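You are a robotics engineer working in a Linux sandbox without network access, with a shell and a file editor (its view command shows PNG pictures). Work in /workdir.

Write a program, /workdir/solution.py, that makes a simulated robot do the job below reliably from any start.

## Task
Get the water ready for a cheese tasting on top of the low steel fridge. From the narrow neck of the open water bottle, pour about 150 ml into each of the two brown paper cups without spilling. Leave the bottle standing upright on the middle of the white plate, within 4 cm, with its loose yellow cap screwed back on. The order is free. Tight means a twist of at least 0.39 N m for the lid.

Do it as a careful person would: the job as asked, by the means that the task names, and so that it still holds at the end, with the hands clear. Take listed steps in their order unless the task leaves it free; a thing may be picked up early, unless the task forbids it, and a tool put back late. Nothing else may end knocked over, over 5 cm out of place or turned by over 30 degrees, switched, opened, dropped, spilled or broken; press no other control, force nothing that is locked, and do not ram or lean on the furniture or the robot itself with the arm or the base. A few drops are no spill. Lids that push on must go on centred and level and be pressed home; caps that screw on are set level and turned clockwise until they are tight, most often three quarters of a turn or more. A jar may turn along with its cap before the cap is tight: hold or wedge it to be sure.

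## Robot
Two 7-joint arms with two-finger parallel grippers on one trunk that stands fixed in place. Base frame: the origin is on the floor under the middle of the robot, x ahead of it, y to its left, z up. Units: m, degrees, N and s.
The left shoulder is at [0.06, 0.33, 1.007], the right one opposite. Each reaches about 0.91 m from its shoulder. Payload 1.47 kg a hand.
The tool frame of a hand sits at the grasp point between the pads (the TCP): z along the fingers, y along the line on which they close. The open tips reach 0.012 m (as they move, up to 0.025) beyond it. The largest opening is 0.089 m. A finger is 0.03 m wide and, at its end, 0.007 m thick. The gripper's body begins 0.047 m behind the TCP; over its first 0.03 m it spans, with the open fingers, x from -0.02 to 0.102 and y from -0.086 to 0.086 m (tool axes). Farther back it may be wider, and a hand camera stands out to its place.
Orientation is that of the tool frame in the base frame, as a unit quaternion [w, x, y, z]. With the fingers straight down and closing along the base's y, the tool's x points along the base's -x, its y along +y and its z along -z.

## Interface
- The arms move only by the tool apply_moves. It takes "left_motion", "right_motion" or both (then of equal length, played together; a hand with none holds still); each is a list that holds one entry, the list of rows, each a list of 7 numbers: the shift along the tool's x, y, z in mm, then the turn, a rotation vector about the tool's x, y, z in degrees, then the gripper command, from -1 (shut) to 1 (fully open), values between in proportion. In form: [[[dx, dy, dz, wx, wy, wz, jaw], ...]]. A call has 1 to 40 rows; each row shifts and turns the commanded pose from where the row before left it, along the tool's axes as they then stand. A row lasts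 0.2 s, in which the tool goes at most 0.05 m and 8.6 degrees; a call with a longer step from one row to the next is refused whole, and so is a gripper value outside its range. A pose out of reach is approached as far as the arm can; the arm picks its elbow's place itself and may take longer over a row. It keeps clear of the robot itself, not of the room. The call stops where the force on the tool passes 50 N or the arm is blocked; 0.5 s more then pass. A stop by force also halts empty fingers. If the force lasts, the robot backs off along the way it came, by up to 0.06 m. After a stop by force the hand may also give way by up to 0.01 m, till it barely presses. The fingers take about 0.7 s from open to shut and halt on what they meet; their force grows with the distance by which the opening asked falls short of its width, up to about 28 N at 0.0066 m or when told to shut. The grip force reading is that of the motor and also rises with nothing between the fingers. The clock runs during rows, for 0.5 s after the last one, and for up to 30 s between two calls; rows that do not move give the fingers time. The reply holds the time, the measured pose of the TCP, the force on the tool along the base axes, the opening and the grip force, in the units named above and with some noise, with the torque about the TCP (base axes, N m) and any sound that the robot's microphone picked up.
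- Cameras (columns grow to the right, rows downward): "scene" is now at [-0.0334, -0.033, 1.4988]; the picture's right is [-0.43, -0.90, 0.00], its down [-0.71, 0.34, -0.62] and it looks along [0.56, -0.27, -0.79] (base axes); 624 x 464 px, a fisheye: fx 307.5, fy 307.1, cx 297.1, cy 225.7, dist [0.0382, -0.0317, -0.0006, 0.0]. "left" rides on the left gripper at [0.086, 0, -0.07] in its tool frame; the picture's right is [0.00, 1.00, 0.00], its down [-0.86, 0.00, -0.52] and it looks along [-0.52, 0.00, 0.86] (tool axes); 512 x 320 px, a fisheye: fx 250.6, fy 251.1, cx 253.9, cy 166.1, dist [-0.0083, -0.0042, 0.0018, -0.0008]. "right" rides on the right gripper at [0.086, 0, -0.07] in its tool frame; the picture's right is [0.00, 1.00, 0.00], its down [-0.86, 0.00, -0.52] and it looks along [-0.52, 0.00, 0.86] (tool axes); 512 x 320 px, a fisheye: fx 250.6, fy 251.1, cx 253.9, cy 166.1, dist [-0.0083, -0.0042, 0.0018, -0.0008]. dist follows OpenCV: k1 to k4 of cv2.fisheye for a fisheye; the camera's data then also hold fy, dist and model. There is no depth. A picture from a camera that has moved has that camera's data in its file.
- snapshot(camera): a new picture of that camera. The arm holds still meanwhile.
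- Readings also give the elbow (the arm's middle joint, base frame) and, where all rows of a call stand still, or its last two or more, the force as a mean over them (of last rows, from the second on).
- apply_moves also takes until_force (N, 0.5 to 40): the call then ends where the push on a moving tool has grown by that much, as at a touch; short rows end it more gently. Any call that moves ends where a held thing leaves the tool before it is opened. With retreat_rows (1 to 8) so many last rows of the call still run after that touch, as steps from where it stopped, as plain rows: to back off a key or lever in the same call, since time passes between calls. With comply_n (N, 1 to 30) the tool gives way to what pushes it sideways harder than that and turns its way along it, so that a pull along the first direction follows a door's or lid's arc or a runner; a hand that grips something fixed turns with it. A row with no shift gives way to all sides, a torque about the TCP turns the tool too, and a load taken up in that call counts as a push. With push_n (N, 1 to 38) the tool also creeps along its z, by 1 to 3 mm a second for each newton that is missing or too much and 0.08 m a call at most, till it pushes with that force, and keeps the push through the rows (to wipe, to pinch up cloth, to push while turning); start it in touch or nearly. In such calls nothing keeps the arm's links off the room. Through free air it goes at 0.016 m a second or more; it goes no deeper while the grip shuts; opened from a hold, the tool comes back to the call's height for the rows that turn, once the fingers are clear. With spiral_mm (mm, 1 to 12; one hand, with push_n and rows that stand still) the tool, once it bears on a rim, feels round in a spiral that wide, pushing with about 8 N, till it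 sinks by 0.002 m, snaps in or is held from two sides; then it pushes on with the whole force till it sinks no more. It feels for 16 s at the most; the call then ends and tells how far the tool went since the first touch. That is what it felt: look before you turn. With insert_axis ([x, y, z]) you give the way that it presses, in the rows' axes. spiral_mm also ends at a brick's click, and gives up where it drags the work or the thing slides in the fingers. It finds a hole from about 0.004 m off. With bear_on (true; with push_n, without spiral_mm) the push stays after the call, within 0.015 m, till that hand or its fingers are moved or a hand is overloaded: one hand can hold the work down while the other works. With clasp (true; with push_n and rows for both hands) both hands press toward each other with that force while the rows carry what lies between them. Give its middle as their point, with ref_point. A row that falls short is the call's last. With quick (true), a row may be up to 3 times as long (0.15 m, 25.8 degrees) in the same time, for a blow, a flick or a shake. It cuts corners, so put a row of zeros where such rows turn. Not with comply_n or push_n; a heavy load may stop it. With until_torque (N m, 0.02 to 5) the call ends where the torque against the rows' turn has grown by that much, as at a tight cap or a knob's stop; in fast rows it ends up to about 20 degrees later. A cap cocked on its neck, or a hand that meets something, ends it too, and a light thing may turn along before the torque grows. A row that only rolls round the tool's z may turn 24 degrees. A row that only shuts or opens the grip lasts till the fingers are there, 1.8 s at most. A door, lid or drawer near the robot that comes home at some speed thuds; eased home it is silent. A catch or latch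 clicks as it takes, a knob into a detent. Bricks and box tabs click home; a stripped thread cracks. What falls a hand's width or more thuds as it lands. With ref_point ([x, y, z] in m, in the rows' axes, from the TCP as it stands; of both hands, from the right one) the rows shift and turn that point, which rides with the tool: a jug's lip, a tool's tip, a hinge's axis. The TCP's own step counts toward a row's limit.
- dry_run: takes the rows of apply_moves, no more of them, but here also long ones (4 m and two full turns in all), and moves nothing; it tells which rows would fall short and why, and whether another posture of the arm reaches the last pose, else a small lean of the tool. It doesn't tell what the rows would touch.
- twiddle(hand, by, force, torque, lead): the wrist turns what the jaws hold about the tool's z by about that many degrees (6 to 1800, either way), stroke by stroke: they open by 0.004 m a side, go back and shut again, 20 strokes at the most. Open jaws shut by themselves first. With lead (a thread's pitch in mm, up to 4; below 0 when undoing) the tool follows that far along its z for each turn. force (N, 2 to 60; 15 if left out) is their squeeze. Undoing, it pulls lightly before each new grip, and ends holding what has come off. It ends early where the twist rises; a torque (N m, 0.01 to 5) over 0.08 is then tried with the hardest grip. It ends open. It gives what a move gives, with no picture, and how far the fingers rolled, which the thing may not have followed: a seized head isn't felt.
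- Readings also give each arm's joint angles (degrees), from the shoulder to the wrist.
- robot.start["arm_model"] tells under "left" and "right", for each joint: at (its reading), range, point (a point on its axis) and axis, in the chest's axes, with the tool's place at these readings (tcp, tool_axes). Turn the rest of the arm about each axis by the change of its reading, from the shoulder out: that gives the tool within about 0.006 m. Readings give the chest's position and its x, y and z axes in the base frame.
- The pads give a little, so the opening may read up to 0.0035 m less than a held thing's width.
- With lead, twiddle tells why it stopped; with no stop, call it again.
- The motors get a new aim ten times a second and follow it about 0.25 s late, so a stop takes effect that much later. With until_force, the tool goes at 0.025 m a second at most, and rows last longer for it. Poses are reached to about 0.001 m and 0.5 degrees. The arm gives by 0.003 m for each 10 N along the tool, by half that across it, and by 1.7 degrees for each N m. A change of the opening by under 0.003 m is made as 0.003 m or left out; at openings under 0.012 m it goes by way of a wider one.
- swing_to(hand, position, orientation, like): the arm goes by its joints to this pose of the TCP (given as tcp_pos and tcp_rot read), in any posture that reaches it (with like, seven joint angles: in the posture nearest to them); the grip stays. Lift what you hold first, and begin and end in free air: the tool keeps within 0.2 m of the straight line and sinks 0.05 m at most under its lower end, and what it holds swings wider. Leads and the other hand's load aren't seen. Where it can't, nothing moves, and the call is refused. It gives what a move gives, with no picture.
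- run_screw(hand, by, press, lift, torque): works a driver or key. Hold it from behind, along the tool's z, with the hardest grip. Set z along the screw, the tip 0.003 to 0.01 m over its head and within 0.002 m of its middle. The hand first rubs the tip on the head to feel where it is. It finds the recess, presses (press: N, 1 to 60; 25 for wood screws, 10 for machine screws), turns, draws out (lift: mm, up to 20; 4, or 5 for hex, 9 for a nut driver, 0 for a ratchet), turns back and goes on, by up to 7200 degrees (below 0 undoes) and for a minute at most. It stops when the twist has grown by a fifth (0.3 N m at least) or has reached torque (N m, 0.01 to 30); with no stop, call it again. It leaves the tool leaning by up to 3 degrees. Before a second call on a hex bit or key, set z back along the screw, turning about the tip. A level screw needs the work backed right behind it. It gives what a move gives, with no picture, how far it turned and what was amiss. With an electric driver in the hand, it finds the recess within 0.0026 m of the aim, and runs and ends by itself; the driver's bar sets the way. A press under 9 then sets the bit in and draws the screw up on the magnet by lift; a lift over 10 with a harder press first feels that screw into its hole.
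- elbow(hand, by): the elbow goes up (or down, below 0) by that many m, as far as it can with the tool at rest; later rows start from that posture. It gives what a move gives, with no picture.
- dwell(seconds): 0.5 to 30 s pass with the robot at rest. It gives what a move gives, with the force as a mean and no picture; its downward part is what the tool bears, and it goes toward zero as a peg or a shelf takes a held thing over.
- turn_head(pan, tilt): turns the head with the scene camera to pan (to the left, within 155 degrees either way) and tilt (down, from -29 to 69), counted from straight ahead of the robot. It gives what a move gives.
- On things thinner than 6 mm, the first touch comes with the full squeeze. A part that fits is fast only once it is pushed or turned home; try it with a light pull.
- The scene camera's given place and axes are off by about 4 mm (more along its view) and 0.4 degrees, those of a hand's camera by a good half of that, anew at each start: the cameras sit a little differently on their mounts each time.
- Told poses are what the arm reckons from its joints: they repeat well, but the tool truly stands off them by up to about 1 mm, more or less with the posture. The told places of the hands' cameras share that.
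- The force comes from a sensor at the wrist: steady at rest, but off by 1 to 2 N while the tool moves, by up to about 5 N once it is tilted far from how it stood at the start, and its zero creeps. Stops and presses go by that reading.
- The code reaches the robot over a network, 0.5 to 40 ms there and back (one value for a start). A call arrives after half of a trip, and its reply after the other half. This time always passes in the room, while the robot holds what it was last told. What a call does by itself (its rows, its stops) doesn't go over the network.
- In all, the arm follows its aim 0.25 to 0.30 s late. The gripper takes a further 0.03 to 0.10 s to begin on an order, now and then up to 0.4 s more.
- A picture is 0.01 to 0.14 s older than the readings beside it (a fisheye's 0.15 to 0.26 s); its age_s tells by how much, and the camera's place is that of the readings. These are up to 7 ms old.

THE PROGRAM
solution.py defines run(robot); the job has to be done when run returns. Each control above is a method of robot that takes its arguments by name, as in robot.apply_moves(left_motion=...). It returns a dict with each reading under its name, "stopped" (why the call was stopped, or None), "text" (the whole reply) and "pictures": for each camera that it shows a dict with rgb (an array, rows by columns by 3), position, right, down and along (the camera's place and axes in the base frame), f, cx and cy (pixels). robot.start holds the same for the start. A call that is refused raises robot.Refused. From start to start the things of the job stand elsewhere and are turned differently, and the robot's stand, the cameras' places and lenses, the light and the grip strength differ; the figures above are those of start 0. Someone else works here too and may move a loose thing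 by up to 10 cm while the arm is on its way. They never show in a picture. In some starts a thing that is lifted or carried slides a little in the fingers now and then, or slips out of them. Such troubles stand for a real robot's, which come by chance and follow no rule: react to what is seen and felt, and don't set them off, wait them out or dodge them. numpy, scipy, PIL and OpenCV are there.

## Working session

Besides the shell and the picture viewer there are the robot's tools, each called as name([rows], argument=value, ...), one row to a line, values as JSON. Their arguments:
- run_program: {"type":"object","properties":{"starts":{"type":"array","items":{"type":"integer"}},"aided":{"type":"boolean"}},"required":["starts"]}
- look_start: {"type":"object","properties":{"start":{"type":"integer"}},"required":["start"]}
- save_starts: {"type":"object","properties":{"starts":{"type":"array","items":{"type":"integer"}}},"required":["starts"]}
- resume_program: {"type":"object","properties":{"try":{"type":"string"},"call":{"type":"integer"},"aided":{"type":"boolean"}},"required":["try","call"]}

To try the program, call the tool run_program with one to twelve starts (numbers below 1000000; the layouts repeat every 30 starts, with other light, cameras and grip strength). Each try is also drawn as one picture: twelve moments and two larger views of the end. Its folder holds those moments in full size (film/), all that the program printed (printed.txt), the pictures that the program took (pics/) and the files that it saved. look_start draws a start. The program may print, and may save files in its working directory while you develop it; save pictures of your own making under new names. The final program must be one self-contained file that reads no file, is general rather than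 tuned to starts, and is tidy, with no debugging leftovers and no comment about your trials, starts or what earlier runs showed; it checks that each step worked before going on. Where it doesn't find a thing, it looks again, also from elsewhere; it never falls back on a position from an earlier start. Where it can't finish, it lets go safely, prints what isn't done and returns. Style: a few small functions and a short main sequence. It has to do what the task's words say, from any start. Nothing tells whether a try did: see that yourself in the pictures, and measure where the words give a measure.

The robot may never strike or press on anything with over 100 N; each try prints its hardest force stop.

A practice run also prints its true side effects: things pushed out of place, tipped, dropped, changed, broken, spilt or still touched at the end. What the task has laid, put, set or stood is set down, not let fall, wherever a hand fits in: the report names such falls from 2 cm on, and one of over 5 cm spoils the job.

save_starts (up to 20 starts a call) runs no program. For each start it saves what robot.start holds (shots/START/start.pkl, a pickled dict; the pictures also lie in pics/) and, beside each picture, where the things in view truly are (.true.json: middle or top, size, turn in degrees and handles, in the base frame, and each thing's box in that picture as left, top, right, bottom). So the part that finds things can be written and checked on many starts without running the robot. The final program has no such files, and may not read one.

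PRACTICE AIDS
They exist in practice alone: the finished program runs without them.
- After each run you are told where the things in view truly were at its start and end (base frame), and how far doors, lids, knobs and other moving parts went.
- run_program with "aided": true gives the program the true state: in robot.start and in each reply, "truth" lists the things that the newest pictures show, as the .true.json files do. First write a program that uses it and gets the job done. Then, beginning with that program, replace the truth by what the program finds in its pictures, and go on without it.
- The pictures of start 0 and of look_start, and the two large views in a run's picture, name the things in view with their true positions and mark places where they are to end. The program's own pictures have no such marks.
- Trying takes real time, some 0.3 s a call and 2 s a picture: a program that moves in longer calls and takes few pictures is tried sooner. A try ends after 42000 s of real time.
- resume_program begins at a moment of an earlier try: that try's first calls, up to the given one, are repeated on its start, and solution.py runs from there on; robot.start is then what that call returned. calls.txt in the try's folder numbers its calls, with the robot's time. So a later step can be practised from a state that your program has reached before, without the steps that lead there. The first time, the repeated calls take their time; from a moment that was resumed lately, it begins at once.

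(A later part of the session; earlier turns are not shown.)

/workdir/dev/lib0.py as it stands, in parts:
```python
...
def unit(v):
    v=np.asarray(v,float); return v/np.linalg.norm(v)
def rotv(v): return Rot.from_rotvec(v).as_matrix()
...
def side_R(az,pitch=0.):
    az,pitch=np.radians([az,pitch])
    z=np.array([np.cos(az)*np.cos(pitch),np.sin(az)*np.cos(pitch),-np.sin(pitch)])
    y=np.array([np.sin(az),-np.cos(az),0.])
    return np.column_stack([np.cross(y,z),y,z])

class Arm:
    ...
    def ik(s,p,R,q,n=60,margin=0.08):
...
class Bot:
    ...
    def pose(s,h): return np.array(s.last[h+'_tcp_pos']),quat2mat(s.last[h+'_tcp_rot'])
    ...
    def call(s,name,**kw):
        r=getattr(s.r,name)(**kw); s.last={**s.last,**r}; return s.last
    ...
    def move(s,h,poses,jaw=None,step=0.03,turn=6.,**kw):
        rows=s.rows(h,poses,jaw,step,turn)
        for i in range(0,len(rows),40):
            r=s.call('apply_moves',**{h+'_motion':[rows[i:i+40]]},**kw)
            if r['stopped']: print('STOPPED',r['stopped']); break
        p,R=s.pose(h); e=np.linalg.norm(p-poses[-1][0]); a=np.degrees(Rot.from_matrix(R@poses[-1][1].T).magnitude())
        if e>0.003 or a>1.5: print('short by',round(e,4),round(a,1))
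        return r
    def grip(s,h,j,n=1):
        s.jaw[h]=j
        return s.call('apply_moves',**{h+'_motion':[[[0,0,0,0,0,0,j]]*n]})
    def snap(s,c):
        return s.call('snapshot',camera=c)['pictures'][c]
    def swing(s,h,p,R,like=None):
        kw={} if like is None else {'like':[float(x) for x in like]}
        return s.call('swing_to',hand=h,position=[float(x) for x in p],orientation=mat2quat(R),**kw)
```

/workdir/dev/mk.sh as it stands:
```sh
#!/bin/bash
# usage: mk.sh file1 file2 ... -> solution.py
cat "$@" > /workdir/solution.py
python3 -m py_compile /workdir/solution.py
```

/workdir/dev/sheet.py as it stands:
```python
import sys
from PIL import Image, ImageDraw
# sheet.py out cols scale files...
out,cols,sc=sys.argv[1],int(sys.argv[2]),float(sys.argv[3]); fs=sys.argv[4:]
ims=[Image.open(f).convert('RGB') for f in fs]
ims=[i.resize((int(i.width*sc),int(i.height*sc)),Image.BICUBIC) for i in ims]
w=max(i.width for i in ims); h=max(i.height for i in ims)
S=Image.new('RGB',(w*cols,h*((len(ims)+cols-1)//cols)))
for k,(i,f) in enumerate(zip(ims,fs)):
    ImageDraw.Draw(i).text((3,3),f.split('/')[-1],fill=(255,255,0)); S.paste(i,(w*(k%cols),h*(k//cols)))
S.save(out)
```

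View /workdir/view/a.png

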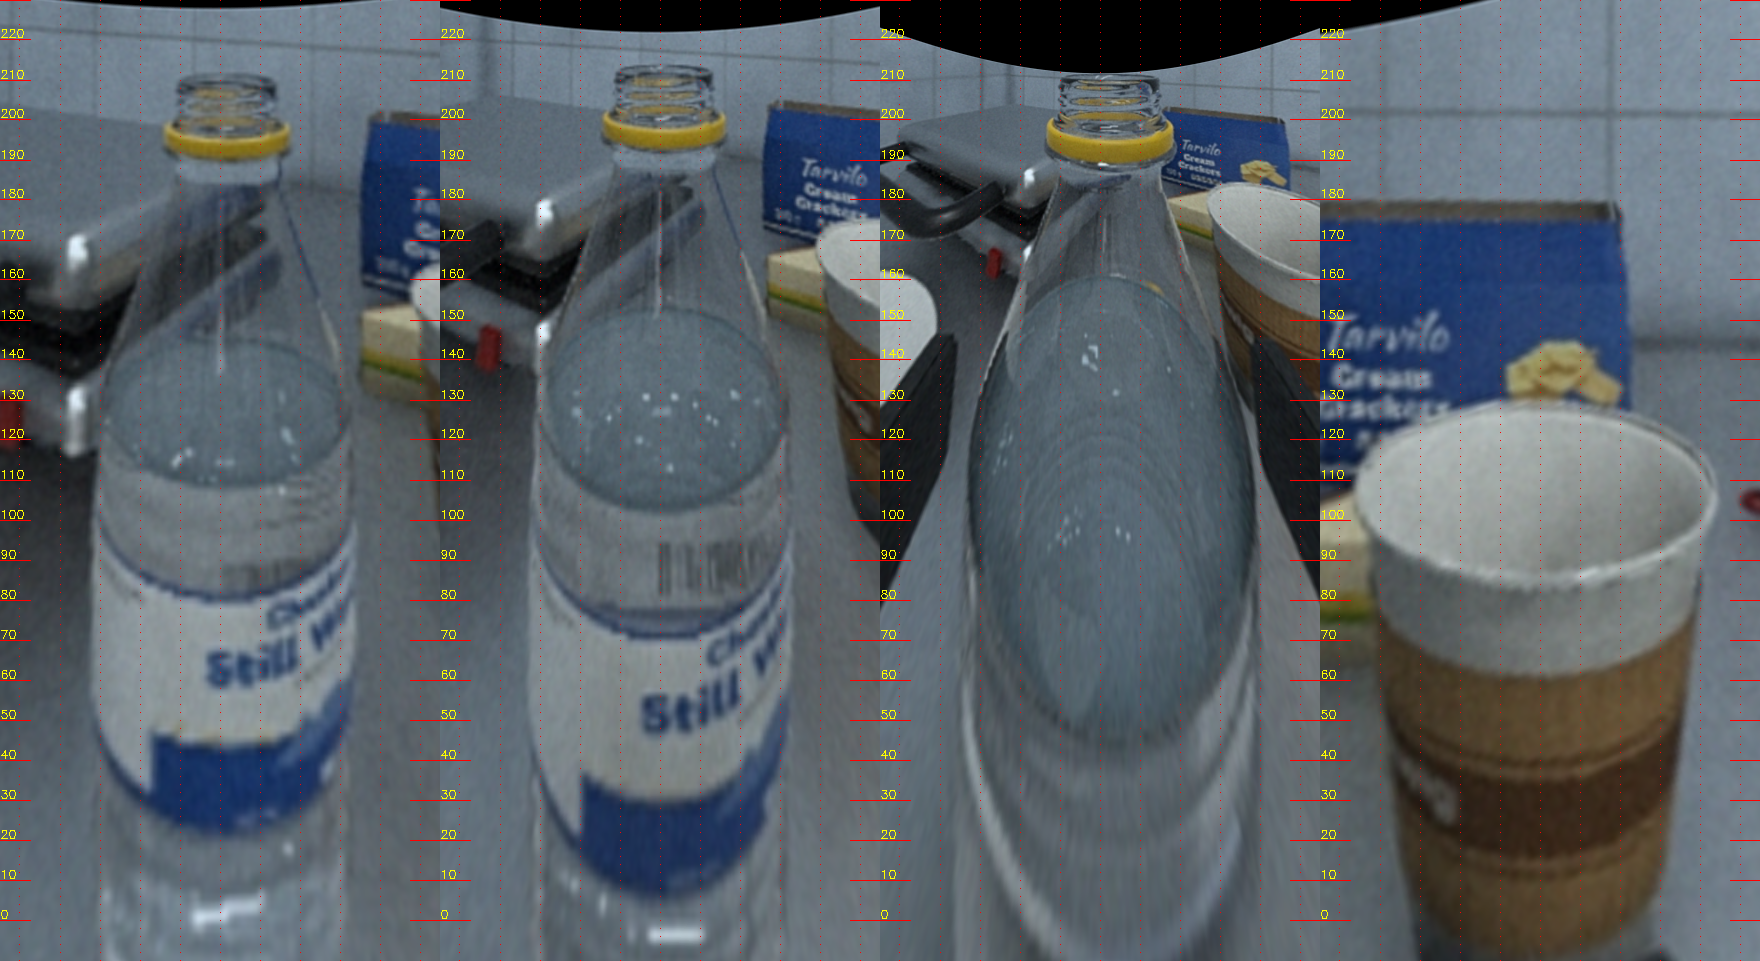

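```bash
cd /workdir; cat >> dev/lib0.py <<'EOF'

EZ=np.array([0.,0.,1.])
def truth(r,name): return [t for t in r['truth'] if t['name']==name]
def look_R(cam_dir,up=EZ):
    """tool axes whose camera looks along cam_dir"""
    a=unit(cam_dir); right=unit(np.cross(a,up)); down=np.cross(a,right)
    C=np.column_stack([right,down,a]); T=np.array([[0,1,0],[-0.857,0,-0.516],[-0.516,0,0.857]]).T
    return Rot.from_matrix(C@T.T).as_matrix()
def look_pose(cam,target,up=EZ):
    R=look_R(np.array(target)-cam,up); return np.array(cam)-R@[0.086,0,-0.07],R
def pour_pose(cup,psi,az,theta,pitch,hg,clear=0.03,back=0.015):
    d=np.array([np.cos(np.radians(psi)),np.sin(np.radians(psi)),0]); th=np.radians(theta)
    R=rotv(np.cross(EZ,d)*th)@side_R(az,pitch)
    a=np.cos(th)*EZ+np.sin(th)*d; n=np.cos(th)*d-np.sin(th)*EZ
    drop=0.213*np.cos(th)+0.02*np.sin(th)
    z=max(0.982+clear,0.935+drop+0.07*np.clip((70-theta)/30,0,1))
    lip=np.array([cup[0],cup[1],z])-back*d
    return lip-0.0125*n-(0.213-hg)*a,R
def weigh(B,h,n=5):
    F=np.array([B.call('dwell',seconds=0.5)[h+'_contact_force']+B.last[h+'_moment'] for _ in range(n)])
    return F.mean(0).round(3),F[:,2].std().round(3)
EOF
cat > dev/e2.py <<'EOF'
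def run(robot):
    np.set_printoptions(precision=3,suppress=True,linewidth=160)
    B=Bot(robot)
    AR=Arm(robot.start,'right'); AL=Arm(robot.start,'left')
    b=np.array(truth(robot.start,'water bottle')[0]['centre']); cup=np.array(truth(robot.start,'paper cup')[0]['centre'])
    hg=0.118
    g=np.array([b[0],b[1],0.87+hg]); R=side_R(30,10)
    pl,Rl=look_pose([0.62,0.30,1.27],[cup[0],cup[1],1.0],up=[1,0,1])
    pl,Rl=look_pose([0.66,0.26,1.24],[cup[0],cup[1],1.0])
    q,ok=AL.ik(pl,Rl,np.radians([20,0,0,100,0,30,0])); print(ok,np.degrees(q))
    p=g-0.12*R[:,2]+[0,0,0.12]
    q2,ok=AR.ik(p,R,np.radians([40,0,0,130,0,-60,0])); print(ok,np.degrees(q2))
    r=B.swing('right',p,R,np.degrees(q2))
    r=B.swing('left',pl,Rl,np.degrees(q))
    r=B.call('turn_head',pan=0,tilt=45)
    r=B.move('right',[(g-0.12*R[:,2],R),(g,R)],step=0.02)
    print('empty',weigh(B,'right',10))
    for w in [0.06,0.057,0.054,0.051]:
        r=B.grip('right',w/0.0445-1); print(w,r['clock'],r['right_grip_width'],r['right_finger_force'],r['right_contact_force'])
    r=B.move('right',[(g+[0,0,0.15],R)],step=0.02)
    print('held',weigh(B,'right',10)); B.snap('right')
    P=lambda t:pour_pose(cup,60,30,t,10,hg)
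    t0=0
    for t in [0,30,50,60,65,70,72,74,76,78,80,82,84,60,0]:
        ts=np.linspace(t0,t,max(2,int(abs(t-t0)/4)+1))[1:]; t0=t
        r=B.move('right',[P(x) for x in ts],step=0.03,turn=5)
        w=weigh(B,'right',6)
        print(t,B.last['clock'],w,B.q('right'),truth(B.last,'water bottle')[0]['tilt'],[l for l in B.last['text'].split('\n') if 'sound' in l or 'hear' in l])
        if t in (0,60,74,78,84): B.snap('right');B.snap('left')
        if t in (78,): B.snap('scene')
    print(truth(B.last,'water bottle'),truth(B.last,'paper cup'))
    print(B.last['text'][:300])
    r=B.move('right',[(g+[0,0,0.15],R)],step=0.02)
    print('held',weigh(B,'right',10)); B.snap('right')
    r=B.move('right',[(g,R)],step=0.02)
    r=B.grip('right',1)
    print('empty',weigh(B,'right',10))
    r=B.move('right',[(g-0.1*R[:,2],R)]); B.call('dwell',seconds=0.5); B.snap('right'); B.snap('scene')
EOF
dev/mk.sh dev/lib0.py dev/e2.py
```

```text
(no output)
```

run_program(starts=[1], aided=true)

```text
start 1: the program ran to its end; ended at 178 s after 178 calls; force stops 0; side effects: none; picture: runs/005_start1/film.png
truly, at the start (base frame, m): water bottle middle [0.522, 0.086, 0.976], turned -18.0 degrees; paper cup middle [0.663, 0.03, 0.926], turned -153.0 degrees; paper cup middle [0.459, -0.28, 0.926], turned -147.0 degrees; tasting plate middle [0.463, 0.288, 0.88], turned 163.0 degrees; sandwich press switch middle [0.601, 0.25, 0.898], turned to -7.0 degrees (shut -7.0, open 7.0); dial middle [0.642, -0.22, 0.918], turned to 0.0 degrees (shut 0.0, open 355.0)
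truly, at the end (base frame, m): water bottle middle [0.525, 0.086, 0.976], turned -17.0 degrees; paper cup middle [0.663, 0.03, 0.926], turned -153.0 degrees; paper cup middle [0.459, -0.28, 0.926], turned -147.0 degrees; tasting plate middle [0.463, 0.288, 0.88], turned 163.0 degrees; sandwich press lid middle [0.715, 0.36, 0.963], turned to -0.0 degrees (shut 0.0, open 100.0); sandwich press switch middle [0.601, 0.25, 0.898], turned to -7.0 degrees (shut -7.0, open 7.0); lid middle [0.66, 0.12, 0.876], turned -90.0 degrees; sandwich press middle [0.738, 0.36, 0.904], turned -90.0 degrees; sandwich middle [0.789, 0.06, 0.892], turned -90.0 degrees; dial middle [0.642, -0.22, 0.918], turned to 0.0 degrees (shut 0.0, open 355.0); kitchen timer middle [0.642, -0.22, 0.887], turned -90.0 degrees; box of cream crackers middle [0.912, 0.08, 0.932], turned -90.0 degrees; ramekin middle [0.752, -0.25, 0.893], turned -90.0 degrees
truly, parts that move: sandwich press switch turns from -7 (shut) to 7 (open) degrees: -7 at the start, -7 to -7 on the way, -7 at the end; dial turns from 0 (shut) to 355 (open) degrees: 0 at the start, 0 to 0 on the way, 0 at the end; sandwich press lid turns from 0 (shut) to 100 (open) degrees: -0 at the start, -0 to -0 on the way, -0 at the end
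 -2. ] 0 []
30 54.1 (array([ 0.333, -0.533, -3.917,  0.157, -0.003,  0.072]), np.float64(0.069)) [113.1   9.6 -86.1 117.5  16.3   7.3 -23.7] 30 []
50 61.8 (array([ 0.15 , -0.417, -4.083,  0.188, -0.065,  0.028]), np.float64(0.069)) [108.1  18.5 -85.2 111.4  12.1  28.6 -25.7] 50 []
60 69.0 (array([ 0.133, -0.083, -3.967,  0.15 , -0.073, -0.003]), np.float64(0.16)) [101.   23.1 -78.8 109.2  10.8  35.3 -26.9] 60 []
65 76.0 (array([ 0.267, -0.167, -4.067,  0.168, -0.058,  0.003]), np.float64(0.075)) [ 97.7  25.9 -75.8 107.6  10.3  38.8 -27.6] 65 []
70 83.1 (array([ 0.1  , -0.25 , -4.1  ,  0.167, -0.09 ,  0.005]), np.float64(0.058)) [ 94.3  29.1 -72.7 105.9   9.6  41.8 -28.5] 70 []
72 89.9 (array([ 0.217, -0.033, -4.217,  0.142, -0.08 , -0.012]), np.float64(0.09)) [ 93.4  29.9 -71.9 104.9   9.4  43.3 -28.7] 72 []
74 96.8 (array([ 0.383,  0.033, -4.017,  0.135, -0.043, -0.025]), np.float64(0.107)) [ 91.7  31.7 -70.7 102.5   9.1  46.6 -28.7] 74 []
76 103.7 (array([ 0.35 , -0.283, -4.45 ,  0.167, -0.075, -0.003]), np.float64(0.05)) [ 91.1  31.9 -70.4 101.2   8.6  48.5 -29.5] 76 []
78 110.5 (array([ 0.15 , -0.133, -4.283,  0.14 , -0.088,  0.   ]), np.float64(0.134)) [ 90.2  33.  -69.9  99.1   8.   51.1 -29.8] 78 []
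80 117.4 (array([ 0.35 , -0.083, -4.233,  0.13 , -0.057, -0.02 ]), np.float64(0.094)) [ 89.4  33.8 -69.6  97.1   7.3  53.8 -30.2] 80 []
82 124.2 (array([ 0.067, -0.017, -3.883,  0.098, -0.085, -0.01 ]), np.float64(0.107)) [ 87.8  34.9 -68.7  94.1   7.   57.5 -31. ] 82 []
84 131.1 (array([ 0.267,  0.2  , -3.45 ,  0.058, -0.048, -0.032]), np.float64(0.126)) [ 87.   35.8 -68.4  92.2   6.6  59.6 -30.9] 83 []
60 139.0 (array([ 0.033, -0.1  , -3.4  ,  0.153, -0.097,  0.002]), np.float64(0.058)) [100.5  22.9 -78.3 108.9  10.3  35.7 -27.2] 60 []
0 149.3 (array([ 0.133, -0.717, -3.5  ,  0.09 , -0.002,  0.12 ]), np.float64(0.082)) [ 26.1  14.4   3.8 120.2  -0.3 -34.3  -0.8] 0 []
[{'name': 'water bottle', 'centre': [0.65, 0.007, 1.111], 'size': [0.064, 0.064, 0.213], 'yaw': -17.0, 'tilt': 0, 'foot_top_z': [1.004, 1.218]}] [{'name': 'paper cup', 'centre': [0.663, 0.03, 0.926], 'size': [0.09, 0.088, 0.112], 'yaw': -153.0, 'tilt': 0, 'foot_top_z': [0.87, 0.982]}, {'name': 'paper cup', 'centre': [0.459, -0.28, 0.926], 'size': [0.09, 0.088, 0.112], 'yaw': -147.0, 'tilt': 0, 'foot_top_z': [0.87, 0.982]}]
taken
held (array([ 0.43 , -0.41 , -3.5  ,  0.079,  0.011,  0.1  ]), np.float64(0.1))
empty (array([ 0.27 , -0.73 , -0.19 ,  0.074,  0.025,  0.133]), np.float64(0.083))
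```

```bash
cd /workdir; head -12 runs/005_start1/printed.txt | cut -c1-200; python3 dev/sheet.py view/a.png 4 0.9 $(ls runs/005_start1/pics/*_{left,right}.png | grep -v 000_ | sort | tail -n +2)
```

```text
True [  -0.331   29.72   -17.957   75.889   79.623  102.572 -108.744]
True [ 46.497 -11.038  17.872 147.607  49.737 -45.065 -29.216]
empty (array([ 0.17 , -0.99 , -0.27 ,  0.087, -0.003,  0.142]), np.float64(0.127))
0.06 22.2 0.0608 2.6 [1.0, -1.8, 0.2]
0.057 23.2 0.0589 8.2 [1.3, -1.5, 0.0]
0.054 24.2 0.0576 12.9 [0.5, -1.7, 0.0]
0.051 25.7 0.0569 16.9 [0.3, -0.9, -0.4]
held (array([ 0.17 , -0.63 , -4.36 ,  0.095, -0.022,  0.092]), np.float64(0.08))
0 45.9 (array([ 0.333, -0.5  , -4.183,  0.078,  0.013,  0.093]), np.float64(0.107)) [ 23.   14.7   7.2 120.2   0.1 -35.   -2. ] 0 []
30 54.1 (array([ 0.333, -0.533, -3.917,  0.157, -0.003,  0.072]), np.float64(0.069)) [113.1   9.6 -86.1 117.5  16.3   7.3 -23.7] 30 []
50 61.8 (array([ 0.15 , -0.417, -4.083,  0.188, -0.065,  0.028]), np.float64(0.069)) [108.1  18.5 -85.2 111.4  12.1  28.6 -25.7] 50 []
60 69.0 (array([ 0.133, -0.083, -3.967,  0.15 , -0.073, -0.003]), np.float64(0.16)) [101.   23.1 -78.8 109.2  10.8  35.3 -26.9] 60 []
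```

View /workdir/view/a.png

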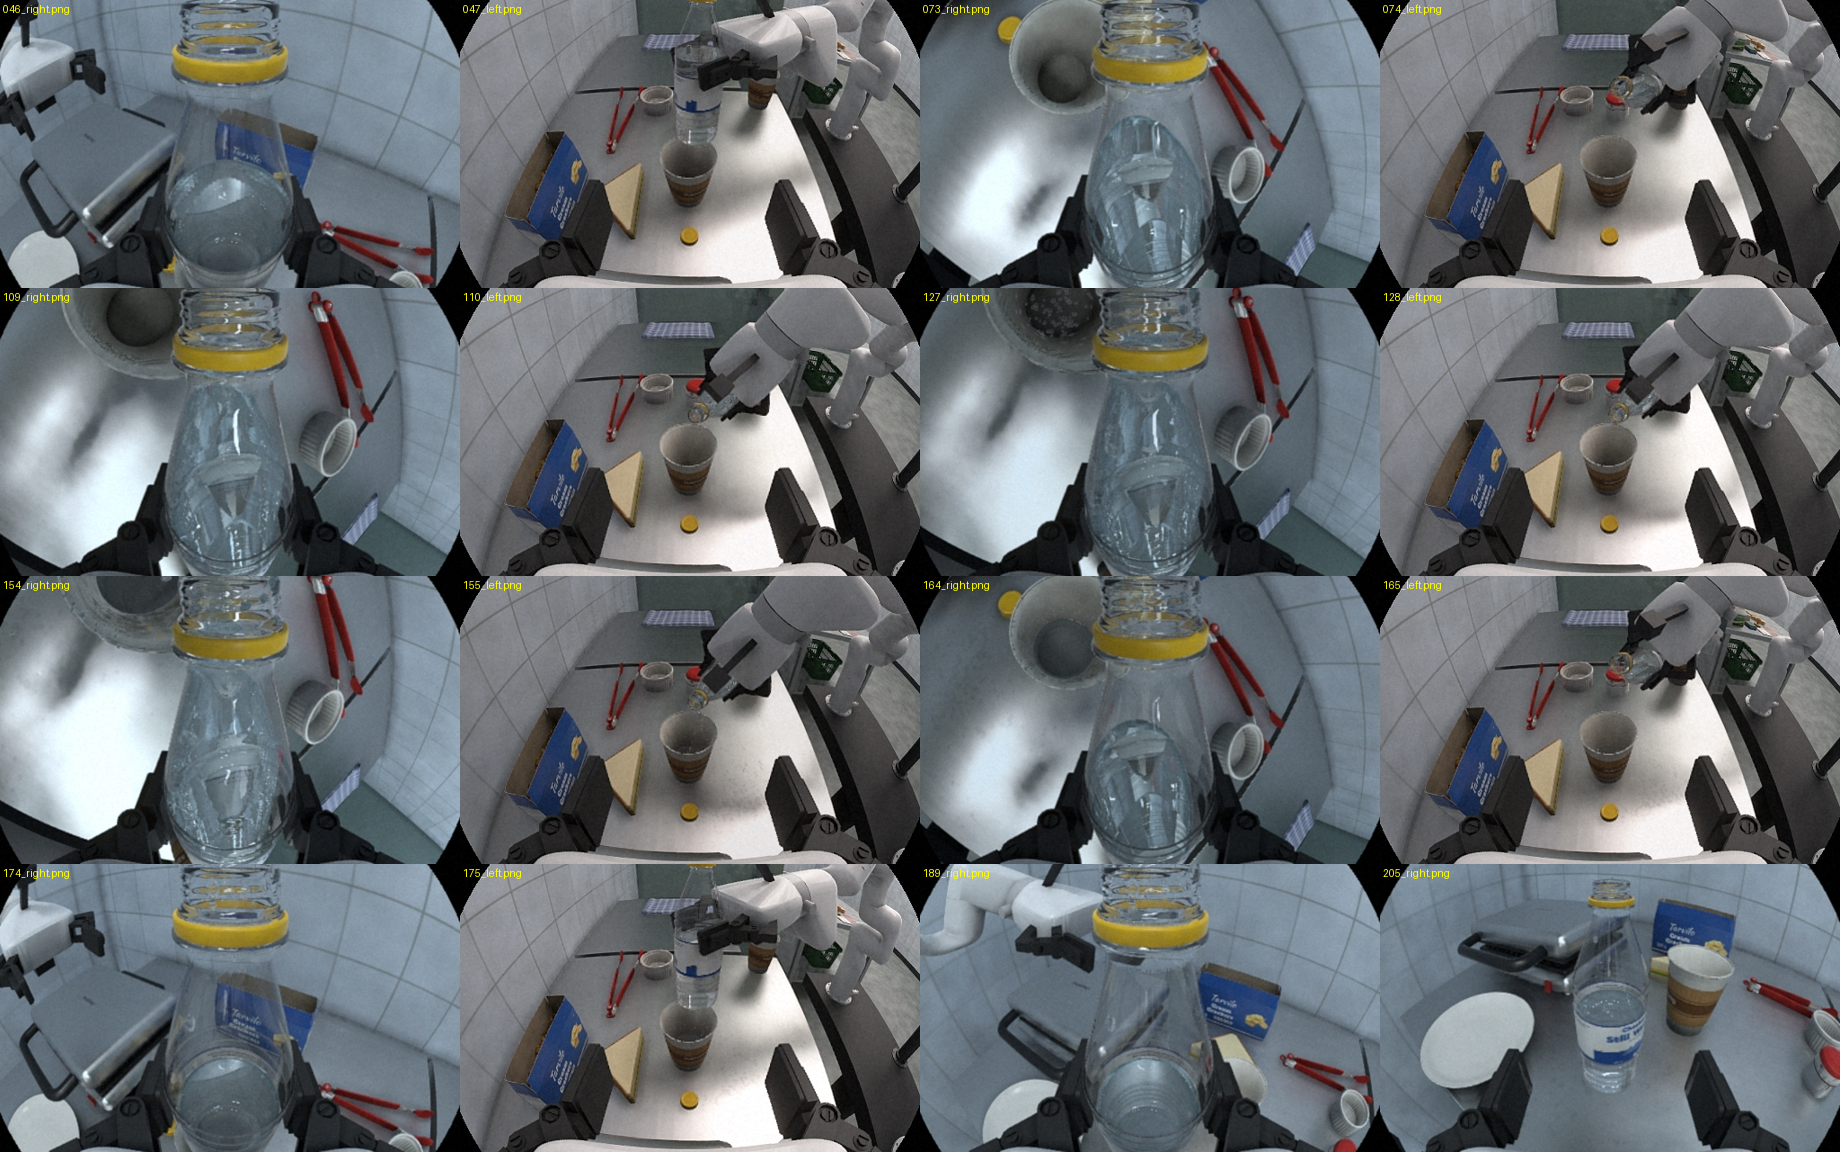

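```bash
cd /workdir; python3 - <<'EOF'
from PIL import Image
import numpy as np
P='runs/005_start1/pics/'
items=[('073_right.png',(40,0,260,165)),('127_right.png',(40,0,260,165)),('164_right.png',(40,0,260,165)),('074_left.png',(170,130,370,280)),('155_left.png',(170,130,370,280)),('175_left.png',(170,130,370,280)),('031_right.png',(150,150,376,320)),('189_right.png',(150,150,376,320)),('205_right.png',(180,60,420,240))]
import os
print(sorted(os.listdir(P))[:14])
S=Image.new('RGB',(1800,1350))
for k,(f,b) in enumerate(items):
    if not os.path.exists(P+f): f=sorted(x for x in os.listdir(P) if x.endswith('right.png'))[1]
    S.paste(Image.open(P+f).crop(b).resize((600,450),Image.BICUBIC),(600*(k%3),450*(k//3)))
S.save('view/a.png')
EOF
```

```text
['000_left.json', '000_left.png', '000_right.json', '000_right.png', '000_scene.json', '000_scene.png', '037_right.json', '037_right.png', '046_right.json', '046_right.png', '047_left.json', '047_left.png', '073_right.json', '073_right.png']
```

View /workdir/view/a.png

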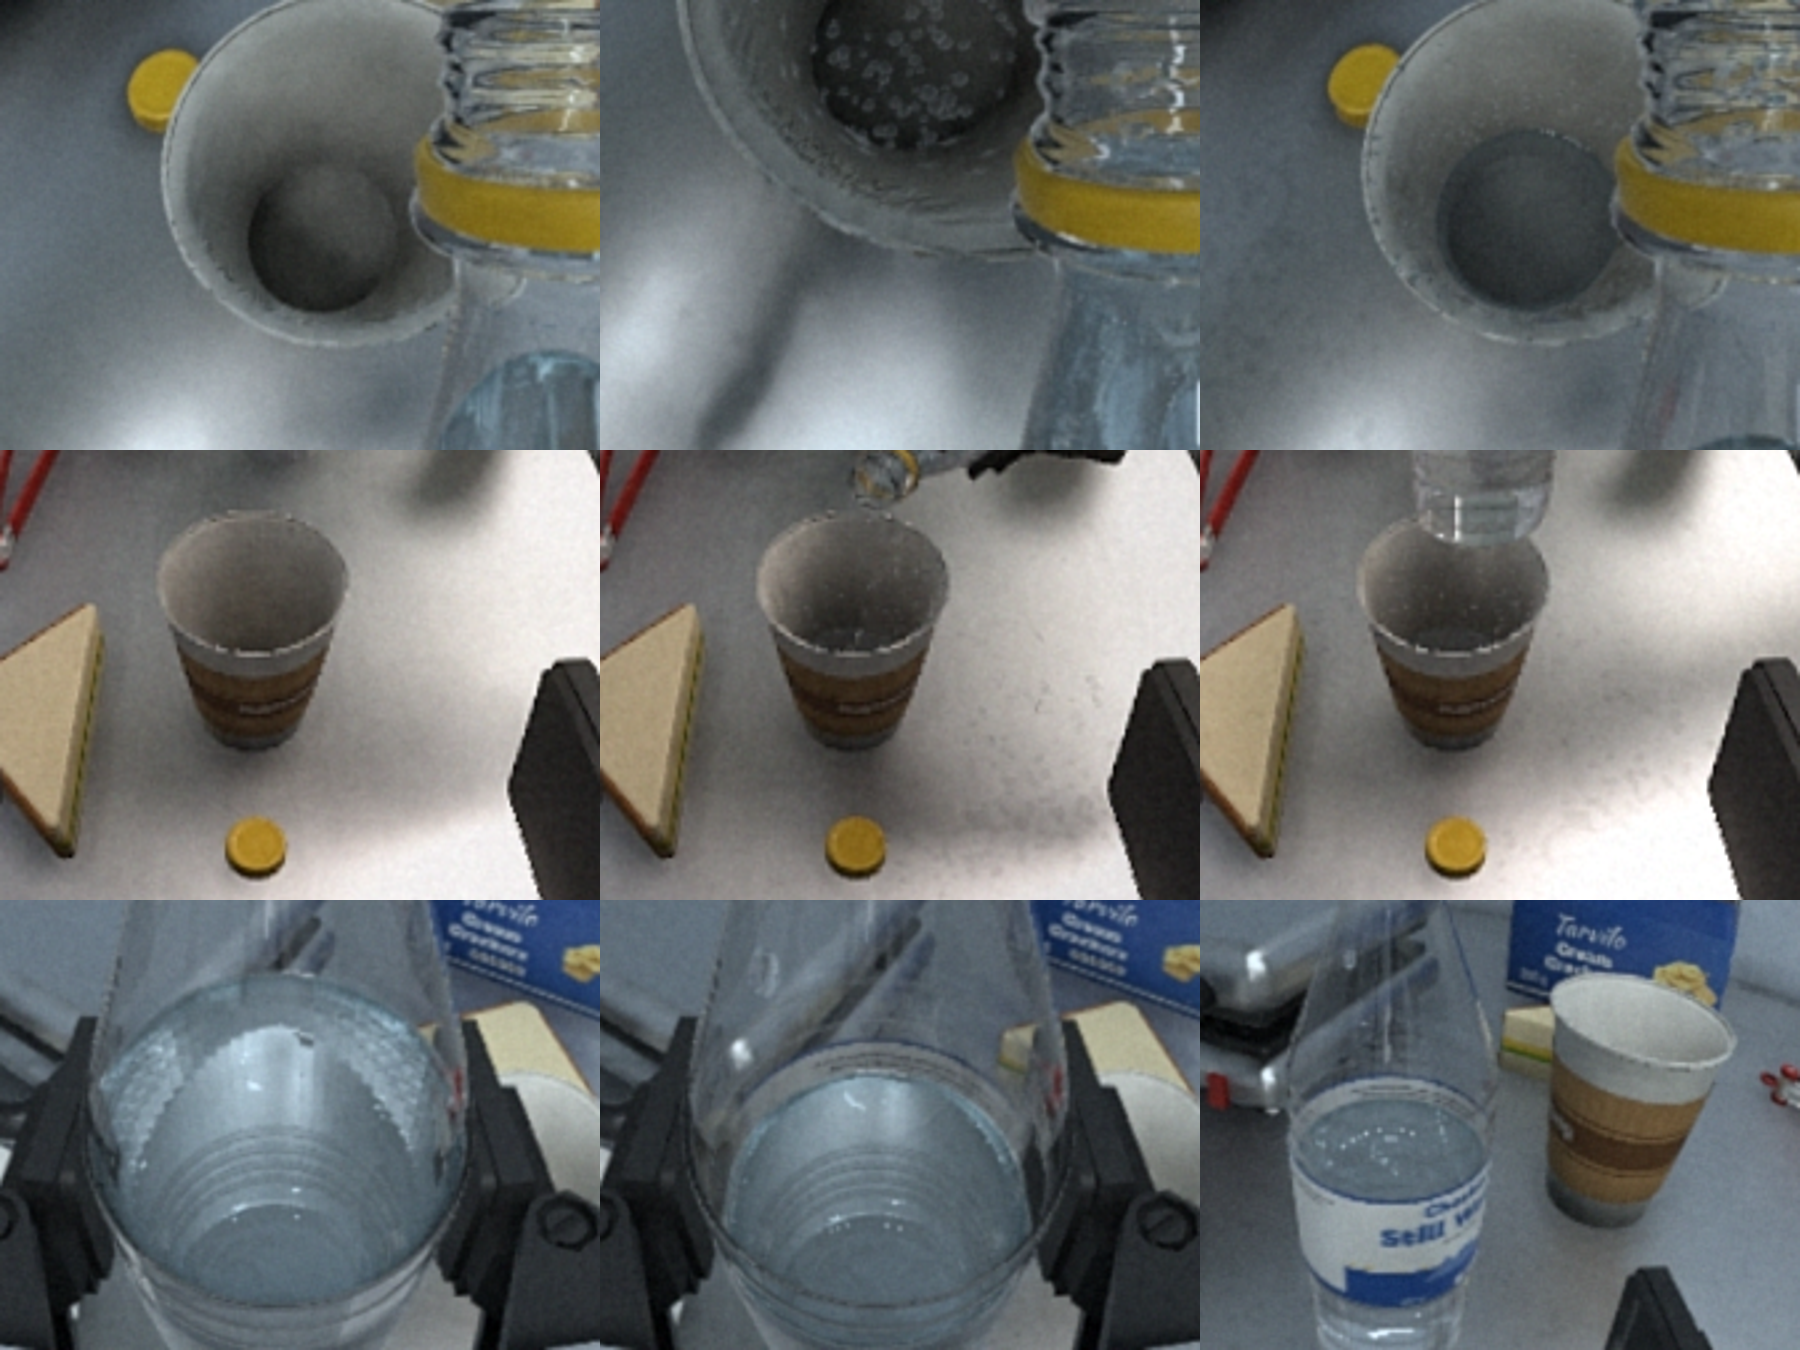

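```bash
cd /workdir; cat >> dev/lib0.py <<'EOF'
def jiggle(B,h,n,still=3):
    out=[]
    for k in range(n):
        j=B.jaw[h]; s=2.0 if k%2==0 else -2.0
        r=B.call('apply_moves',**{h+'_motion':[[[s,0,0,0,0,0,j]]+[[0,0,0,0,0,0,j]]*still]})
        out.append(r[h+'_contact_force'][2])
    return np.array(out)
EOF
cat > dev/e3.py <<'EOF'
def run(robot):
    np.set_printoptions(precision=3,suppress=True,linewidth=200)
    B=Bot(robot); t00=time.time()
    AR=Arm(robot.start,'right'); AL=Arm(robot.start,'left')
    b=np.array(truth(robot.start,'water bottle')[0]['centre']); cup=np.array(truth(robot.start,'paper cup')[0]['centre'])
    hg=0.118
    g=np.array([b[0],b[1],0.87+hg]); R=side_R(30,10)
    pl,Rl=look_pose([0.66,0.19,1.27],[cup[0],cup[1],0.95])
    q,ok=AL.ik(pl,Rl,np.radians([20,0,0,100,0,30,0])); print(ok,np.degrees(q))
    p=g-0.12*R[:,2]+[0,0,0.12]
    q2,ok=AR.ik(p,R,np.radians([40,0,0,130,0,-60,0]))
    r=B.swing('right',p,R,np.degrees(q2))
    r=B.move('right',[(g-0.12*R[:,2],R)],step=0.02); B.call('dwell',seconds=0.5); B.snap('right')
    r=B.move('right',[(g,R)],step=0.02)
    w=jiggle(B,'right',12); print('empty',w.mean().round(3),w)
    r=B.grip('right',0.05/0.0445-1); print(r['right_grip_width'],r['right_finger_force'])
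    r=B.move('right',[(g+[0,0,0.15],R)],step=0.02)
    for k in range(6):
        w=jiggle(B,'right',1); print(w,[B.call('dwell',seconds=0.5)['right_contact_force'][2] for _ in range(4)])
    print(B.last['text'])
    P=lambda t:pour_pose(cup,60,30,t,10,hg,clear=0.02)
    t0=0
    def to(t,turn=5):
        nonlocal t0
        ts=np.linspace(t0,t,max(2,int(abs(t-t0)/4)+1))[1:]; t0=t
        return B.move('right',[P(x) for x in ts],step=0.03,turn=turn)
    r=B.move('right',[P(0)])
    for t in [0,81,84,86,88,90,92]:
        if t:
            to(72); to(t,2); c0=B.last['clock']; p,Rr=B.pose('right'); a=Rr@R.T@EZ
            print('tilt',t,round(np.degrees(np.arccos(a[2])),2),truth(B.last,'water bottle')[0]['tilt'],[B.last['right_contact_force'][2]]+[B.call('dwell',seconds=0.5)['right_contact_force'][2] for _ in range(12)],round(B.last['clock']-c0,1))
            B.snap('right')
            to(72,3)
        to(55); B.call('dwell',seconds=1); B.snap('right')
        to(0); w=jiggle(B,'right',12); print('   up',B.last['clock'],w.mean().round(3),w.std().round(3)); B.snap('right')
    r=B.move('right',[(g+[0,0,0.15],R)],step=0.02)
    r=B.move('right',[(g,R)],step=0.02)
    r=B.grip('right',1)
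    w=jiggle(B,'right',12); print('empty',w.mean().round(3),w)
    r=B.move('right',[(g-0.12*R[:,2],R)]); B.call('dwell',seconds=0.5); B.snap('right')
    r=B.move('right',[(g-0.12*R[:,2]+[0,-0.15,0.15],R)])
    r=B.swing('left',pl,Rl,np.degrees(q));B.call('dwell',seconds=0.5); B.snap('left')
    print('real',time.time()-t00)
EOF
dev/mk.sh dev/lib0.py dev/e3.py
```

```text
(no output)
```

run_program(starts=[1], aided=true)

```text
start 1: the program ran to its end; ended at 382 s after 287 calls; force stops 0; side effects: none; picture: runs/006_start1/film.png
truly, at the start (base frame, m): water bottle middle [0.522, 0.086, 0.976], turned -18.0 degrees; paper cup middle [0.663, 0.03, 0.926], turned -153.0 degrees; paper cup middle [0.459, -0.28, 0.926], turned -147.0 degrees; tasting plate middle [0.463, 0.288, 0.88], turned 163.0 degrees; sandwich press switch middle [0.601, 0.25, 0.898], turned to -7.0 degrees (shut -7.0, open 7.0); dial middle [0.642, -0.22, 0.918], turned to 0.0 degrees (shut 0.0, open 355.0)
truly, at the end (base frame, m): water bottle middle [0.522, 0.089, 0.976], turned -16.0 degrees; paper cup middle [0.663, 0.03, 0.926], turned -153.0 degrees; paper cup middle [0.459, -0.28, 0.926], turned -147.0 degrees; tasting plate middle [0.463, 0.288, 0.88], turned 163.0 degrees; sandwich press lid middle [0.715, 0.36, 0.963], turned to -0.0 degrees (shut 0.0, open 100.0); lid middle [0.66, 0.12, 0.876], turned -90.0 degrees; sandwich middle [0.789, 0.06, 0.893], turned -90.0 degrees; sandwich press middle [0.738, 0.36, 0.904], turned -90.0 degrees; dial middle [0.642, -0.22, 0.918], turned to 0.0 degrees (shut 0.0, open 355.0); box of cream crackers middle [0.912, 0.08, 0.932], turned -90.0 degrees; kitchen timer middle [0.642, -0.22,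 0.887], turned -90.0 degrees; ramekin middle [0.752, -0.25, 0.893], turned -90.0 degrees
truly, parts that move: sandwich press switch turns from -7 (shut) to 7 (open) degrees: -7 at the start, -7 to -7 on the way, -7 at the end; dial turns from 0 (shut) to 355 (open) degrees: 0 at the start, 0 to 0 on the way, 0 at the end; sandwich press lid turns from 0 (shut) to 100 (open) degrees: -0 at the start, -0 to -0 on the way, -0 at the end
True [  2.485  26.489 -12.071  67.903  62.448  94.342 -97.376]
empty -0.333 [-0.4 -0.2 -0.5  0.  -0.4  0.  -0.4 -0.5 -0.5 -0.4 -0.4 -0.3]
0.0556 16.6
[-4.3] [-4.6, -4.5, -4.5, -4.1]
[-4.4] [-4.3, -4.5, -4.3, -4.4]
[-4.5] [-4.4, -4.6, -4.5, -4.6]
[-4.3] [-4.4, -4.3, -4.4, -4.5]
[-4.1] [-4.3, -4.3, -4.2, -4.3]
[-4.3] [-4.6, -4.4, -4.4, -4.3]
clock: 61.9
left_tcp_pos: [0.3383, 0.1972, 1.2418]
left_tcp_rot: [-0.001, 0.0, 1.0, 0.0]
left_contact_force: [-0.1, 0.0, -0.1]
left_mean force: [-0.12, 0.02, -0.03]
left_moment: [0.0, 0.0, 0.0]
left_grip_width: 0.0887
left_finger_force: 0.0
left_joint angles: [72.9, -27.5, -28.3, 91.5, -13.6, 112.5, -137.9]
left_elbow: [0.056, 0.4271, 1.2881]
right_tcp_pos: [0.5242, 0.0876, 1.1492]
right_tcp_rot: [-0.167, 0.74, 0.199, 0.62]
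right_contact_force: [0.3, -0.7, -4.3]
right_mean force: [0.49, -0.64, -4.4]
right_moment: [0.09, -0.01, 0.11]
right_grip_width: 0.056
right_finger_force: 17.6
right_joint angles: [44.4, 6.4, 11.8, 123.9, 44.5, -38.5, -34.0]
right_elbow: [0.1119, -0.2639, 1.2921]
chest position: [0.0001, -0.0, 1.0071]
chest axes: [[1.0, 0.0, -0.0001], [0.0, 1.0, 0.0], [0.0001, 0.0, 1.0]]
head pan, tilt: [7.1, 32.2]
   up 88.8 -4.342 0.104
tilt 81 81.02 82 [-3.9, -3.7, -3.8, -3.6, -3.6, -3.7, -3.6, -3.5, -3.4, -3.5, -3.5, -3.4, -3.3] 12.1
   up 131.7 -3.85 0.119
tilt 84 83.68 84 [-3.6, -3.6, -3.5, -3.2, -3.4, -3.3, -3.1, -3.2, -3.1, -3.1, -3.2, -3.0, -3.1] 12.1
   up 174.6 -3.1 0.115
tilt 86 85.85 86 [-3.0, -2.8, -2.8, -2.7, -2.8, -2.8, -2.8, -2.6, -2.7, -2.5, -2.6, -2.6, -2.5] 12.2
   up 218.0 -2.592 0.193
tilt 88 88.18 89 [-2.6, -2.4, -2.4, -2.5, -2.3, -2.4, -2.2, -2.2, -2.3, -2.1, -2.0, -2.0, -2.1] 12.2
   up 262.4 -2.217 0.146
tilt 90 90.12 90 [-2.2, -2.2, -2.1, -2.2, -2.0, -2.2, -2.1, -2.1, -2.1, -2.0, -2.0, -2.0, -1.8] 12.2
   up 306.5 -1.858 0.111
tilt 92 91.77 92 [-1.8, -1.8, -1.8, -1.5, -1.5, -1.7, -1.5, -1.8, -1.6, -1.8, -1.5, -1.6, -1.6] 12.2
   up 351.5 -1.692 0.15
empty -0.308 [-0.2 -0.3 -0.1 -0.4 -0.1 -0.3 -0.4 -0.2 -0.4 -0.2 -0.6 -0.5]
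real 3093.554484128952
```

```bash
cd /workdir; R=$(ls -d runs/* | tail -1); grep -v -e '^left' -e '^chest' $R/printed.txt | cut -c1-220; ls $R/pics/*.png | xargs -n1 basename | tr '\n' ' '
```

```text
True [  2.485  26.489 -12.071  67.903  62.448  94.342 -97.376]
empty -0.333 [-0.4 -0.2 -0.5  0.  -0.4  0.  -0.4 -0.5 -0.5 -0.4 -0.4 -0.3]
0.0556 16.6
[-4.3] [-4.6, -4.5, -4.5, -4.1]
[-4.4] [-4.3, -4.5, -4.3, -4.4]
[-4.5] [-4.4, -4.6, -4.5, -4.6]
[-4.3] [-4.4, -4.3, -4.4, -4.5]
[-4.1] [-4.3, -4.3, -4.2, -4.3]
[-4.3] [-4.6, -4.4, -4.4, -4.3]
clock: 61.9
right_tcp_pos: [0.5242, 0.0876, 1.1492]
right_tcp_rot: [-0.167, 0.74, 0.199, 0.62]
right_contact_force: [0.3, -0.7, -4.3]
right_mean force: [0.49, -0.64, -4.4]
right_moment: [0.09, -0.01, 0.11]
right_grip_width: 0.056
right_finger_force: 17.6
right_joint angles: [44.4, 6.4, 11.8, 123.9, 44.5, -38.5, -34.0]
right_elbow: [0.1119, -0.2639, 1.2921]
head pan, tilt: [7.1, 32.2]
   up 88.8 -4.342 0.104
tilt 81 81.02 82 [-3.9, -3.7, -3.8, -3.6, -3.6, -3.7, -3.6, -3.5, -3.4, -3.5, -3.5, -3.4, -3.3] 12.1
   up 131.7 -3.85 0.119
tilt 84 83.68 84 [-3.6, -3.6, -3.5, -3.2, -3.4, -3.3, -3.1, -3.2, -3.1, -3.1, -3.2, -3.0, -3.1] 12.1
   up 174.6 -3.1 0.115
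tilt 86 85.85 86 [-3.0, -2.8, -2.8, -2.7, -2.8, -2.8, -2.8, -2.6, -2.7, -2.5, -2.6, -2.6, -2.5] 12.2
   up 218.0 -2.592 0.193
tilt 88 88.18 89 [-2.6, -2.4, -2.4, -2.5, -2.3, -2.4, -2.2, -2.2, -2.3, -2.1, -2.0, -2.0, -2.1] 12.2
   up 262.4 -2.217 0.146
tilt 90 90.12 90 [-2.2, -2.2, -2.1, -2.2, -2.0, -2.2, -2.1, -2.1, -2.1, -2.0, -2.0, -2.0, -1.8] 12.2
   up 306.5 -1.858 0.111
tilt 92 91.77 92 [-1.8, -1.8, -1.8, -1.5, -1.5, -1.7, -1.5, -1.8, -1.6, -1.8, -1.5, -1.6, -1.6] 12.2
   up 351.5 -1.692 0.15
empty -0.308 [-0.2 -0.3 -0.1 -0.4 -0.1 -0.3 -0.4 -0.2 -0.4 -0.2 -0.6 -0.5]
real 3093.554484128952
000_left.png 000_right.png 000_scene.png 005_right.png 065_right.png 083_right.png 101_right.png 105_right.png 122_right.png 139_right.png 144_right.png 160_right.png 177_right.png 181_right.png 197_right.png 214_right.png 218_right.png 233_right.png 250_right.png 254_right.png 269_right.png 285_right.png 290_right.png 305_right.png 324_right.png 328_left.png 
```

```bash
cd /workdir; python3 - <<'EOF'
from PIL import Image
import numpy as np
P='runs/006_start1/pics/'
up=['083','122','160','197','233','269','305']; cup=['065','105','144','181','218','254','290']; pour=['101','139','177','214','250','285']
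S=Image.new('RGB',(1890,1050))
for k,f in enumerate(up): S.paste(Image.open(P+f+'_right.png').crop((166,150,346,320)).resize((270,255),Image.BICUBIC),(270*k,0))
for k,f in enumerate(cup): S.paste(Image.open(P+f+'_right.png').crop((80,0,240,180)).resize((270,304),Image.BICUBIC),(270*k,260))
for k,f in enumerate(pour[:3]): S.paste(Image.open(P+f+'_right.png').crop((60,0,360,160)).resize((400,213),Image.BICUBIC),(400*k,570))
for k,f in enumerate(pour[3:]): S.paste(Image.open(P+f+'_right.png').crop((60,0,360,160)).resize((400,213),Image.BICUBIC),(400*k,790))
S.paste(Image.open(P+'328_left.png').crop((150,70,370,240)).resize((600,464),Image.BICUBIC),(1230,570))
S.save('view/a.png')
EOF
head -8 runs/006_start1/calls.txt | cut -c1-200; ls -l --time-style=full-iso runs/006_start1/pics/*.png | awk '{print $7,$9}' | cut -c1-8,19- | sed 's/runs.*pics.//' | tr '\n' ' '
```

```text
1 4.1 s swing_to
2 6.0 s apply_moves
3 7.1 s dwell
4 7.1 s snapshot
5 9.0 s apply_moves
6 10.4 s apply_moves
7 11.7 s apply_moves
8 13.1 s apply_moves
00:00:00 000_left.png 00:00:00 000_right.png 00:00:00 000_scene.png 00:00:00 005_right.png 00:00:00 065_right.png 00:00:00 083_right.png 00:00:00 101_right.png 00:00:00 105_right.png 00:00:00 122_right.png 00:00:00 139_right.png 00:00:00 144_right.png 00:00:00 160_right.png 00:00:00 177_right.png 00:00:00 181_right.png 00:00:00 197_right.png 00:00:00 214_right.png 00:00:00 218_right.png 00:00:00 233_right.png 00:00:00 250_right.png 00:00:00 254_right.png 00:00:00 269_right.png 00:00:00 285_right.png 00:00:00 290_right.png 00:00:00 305_right.png 00:00:00 324_right.png 00:00:00 328_left.png 
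```

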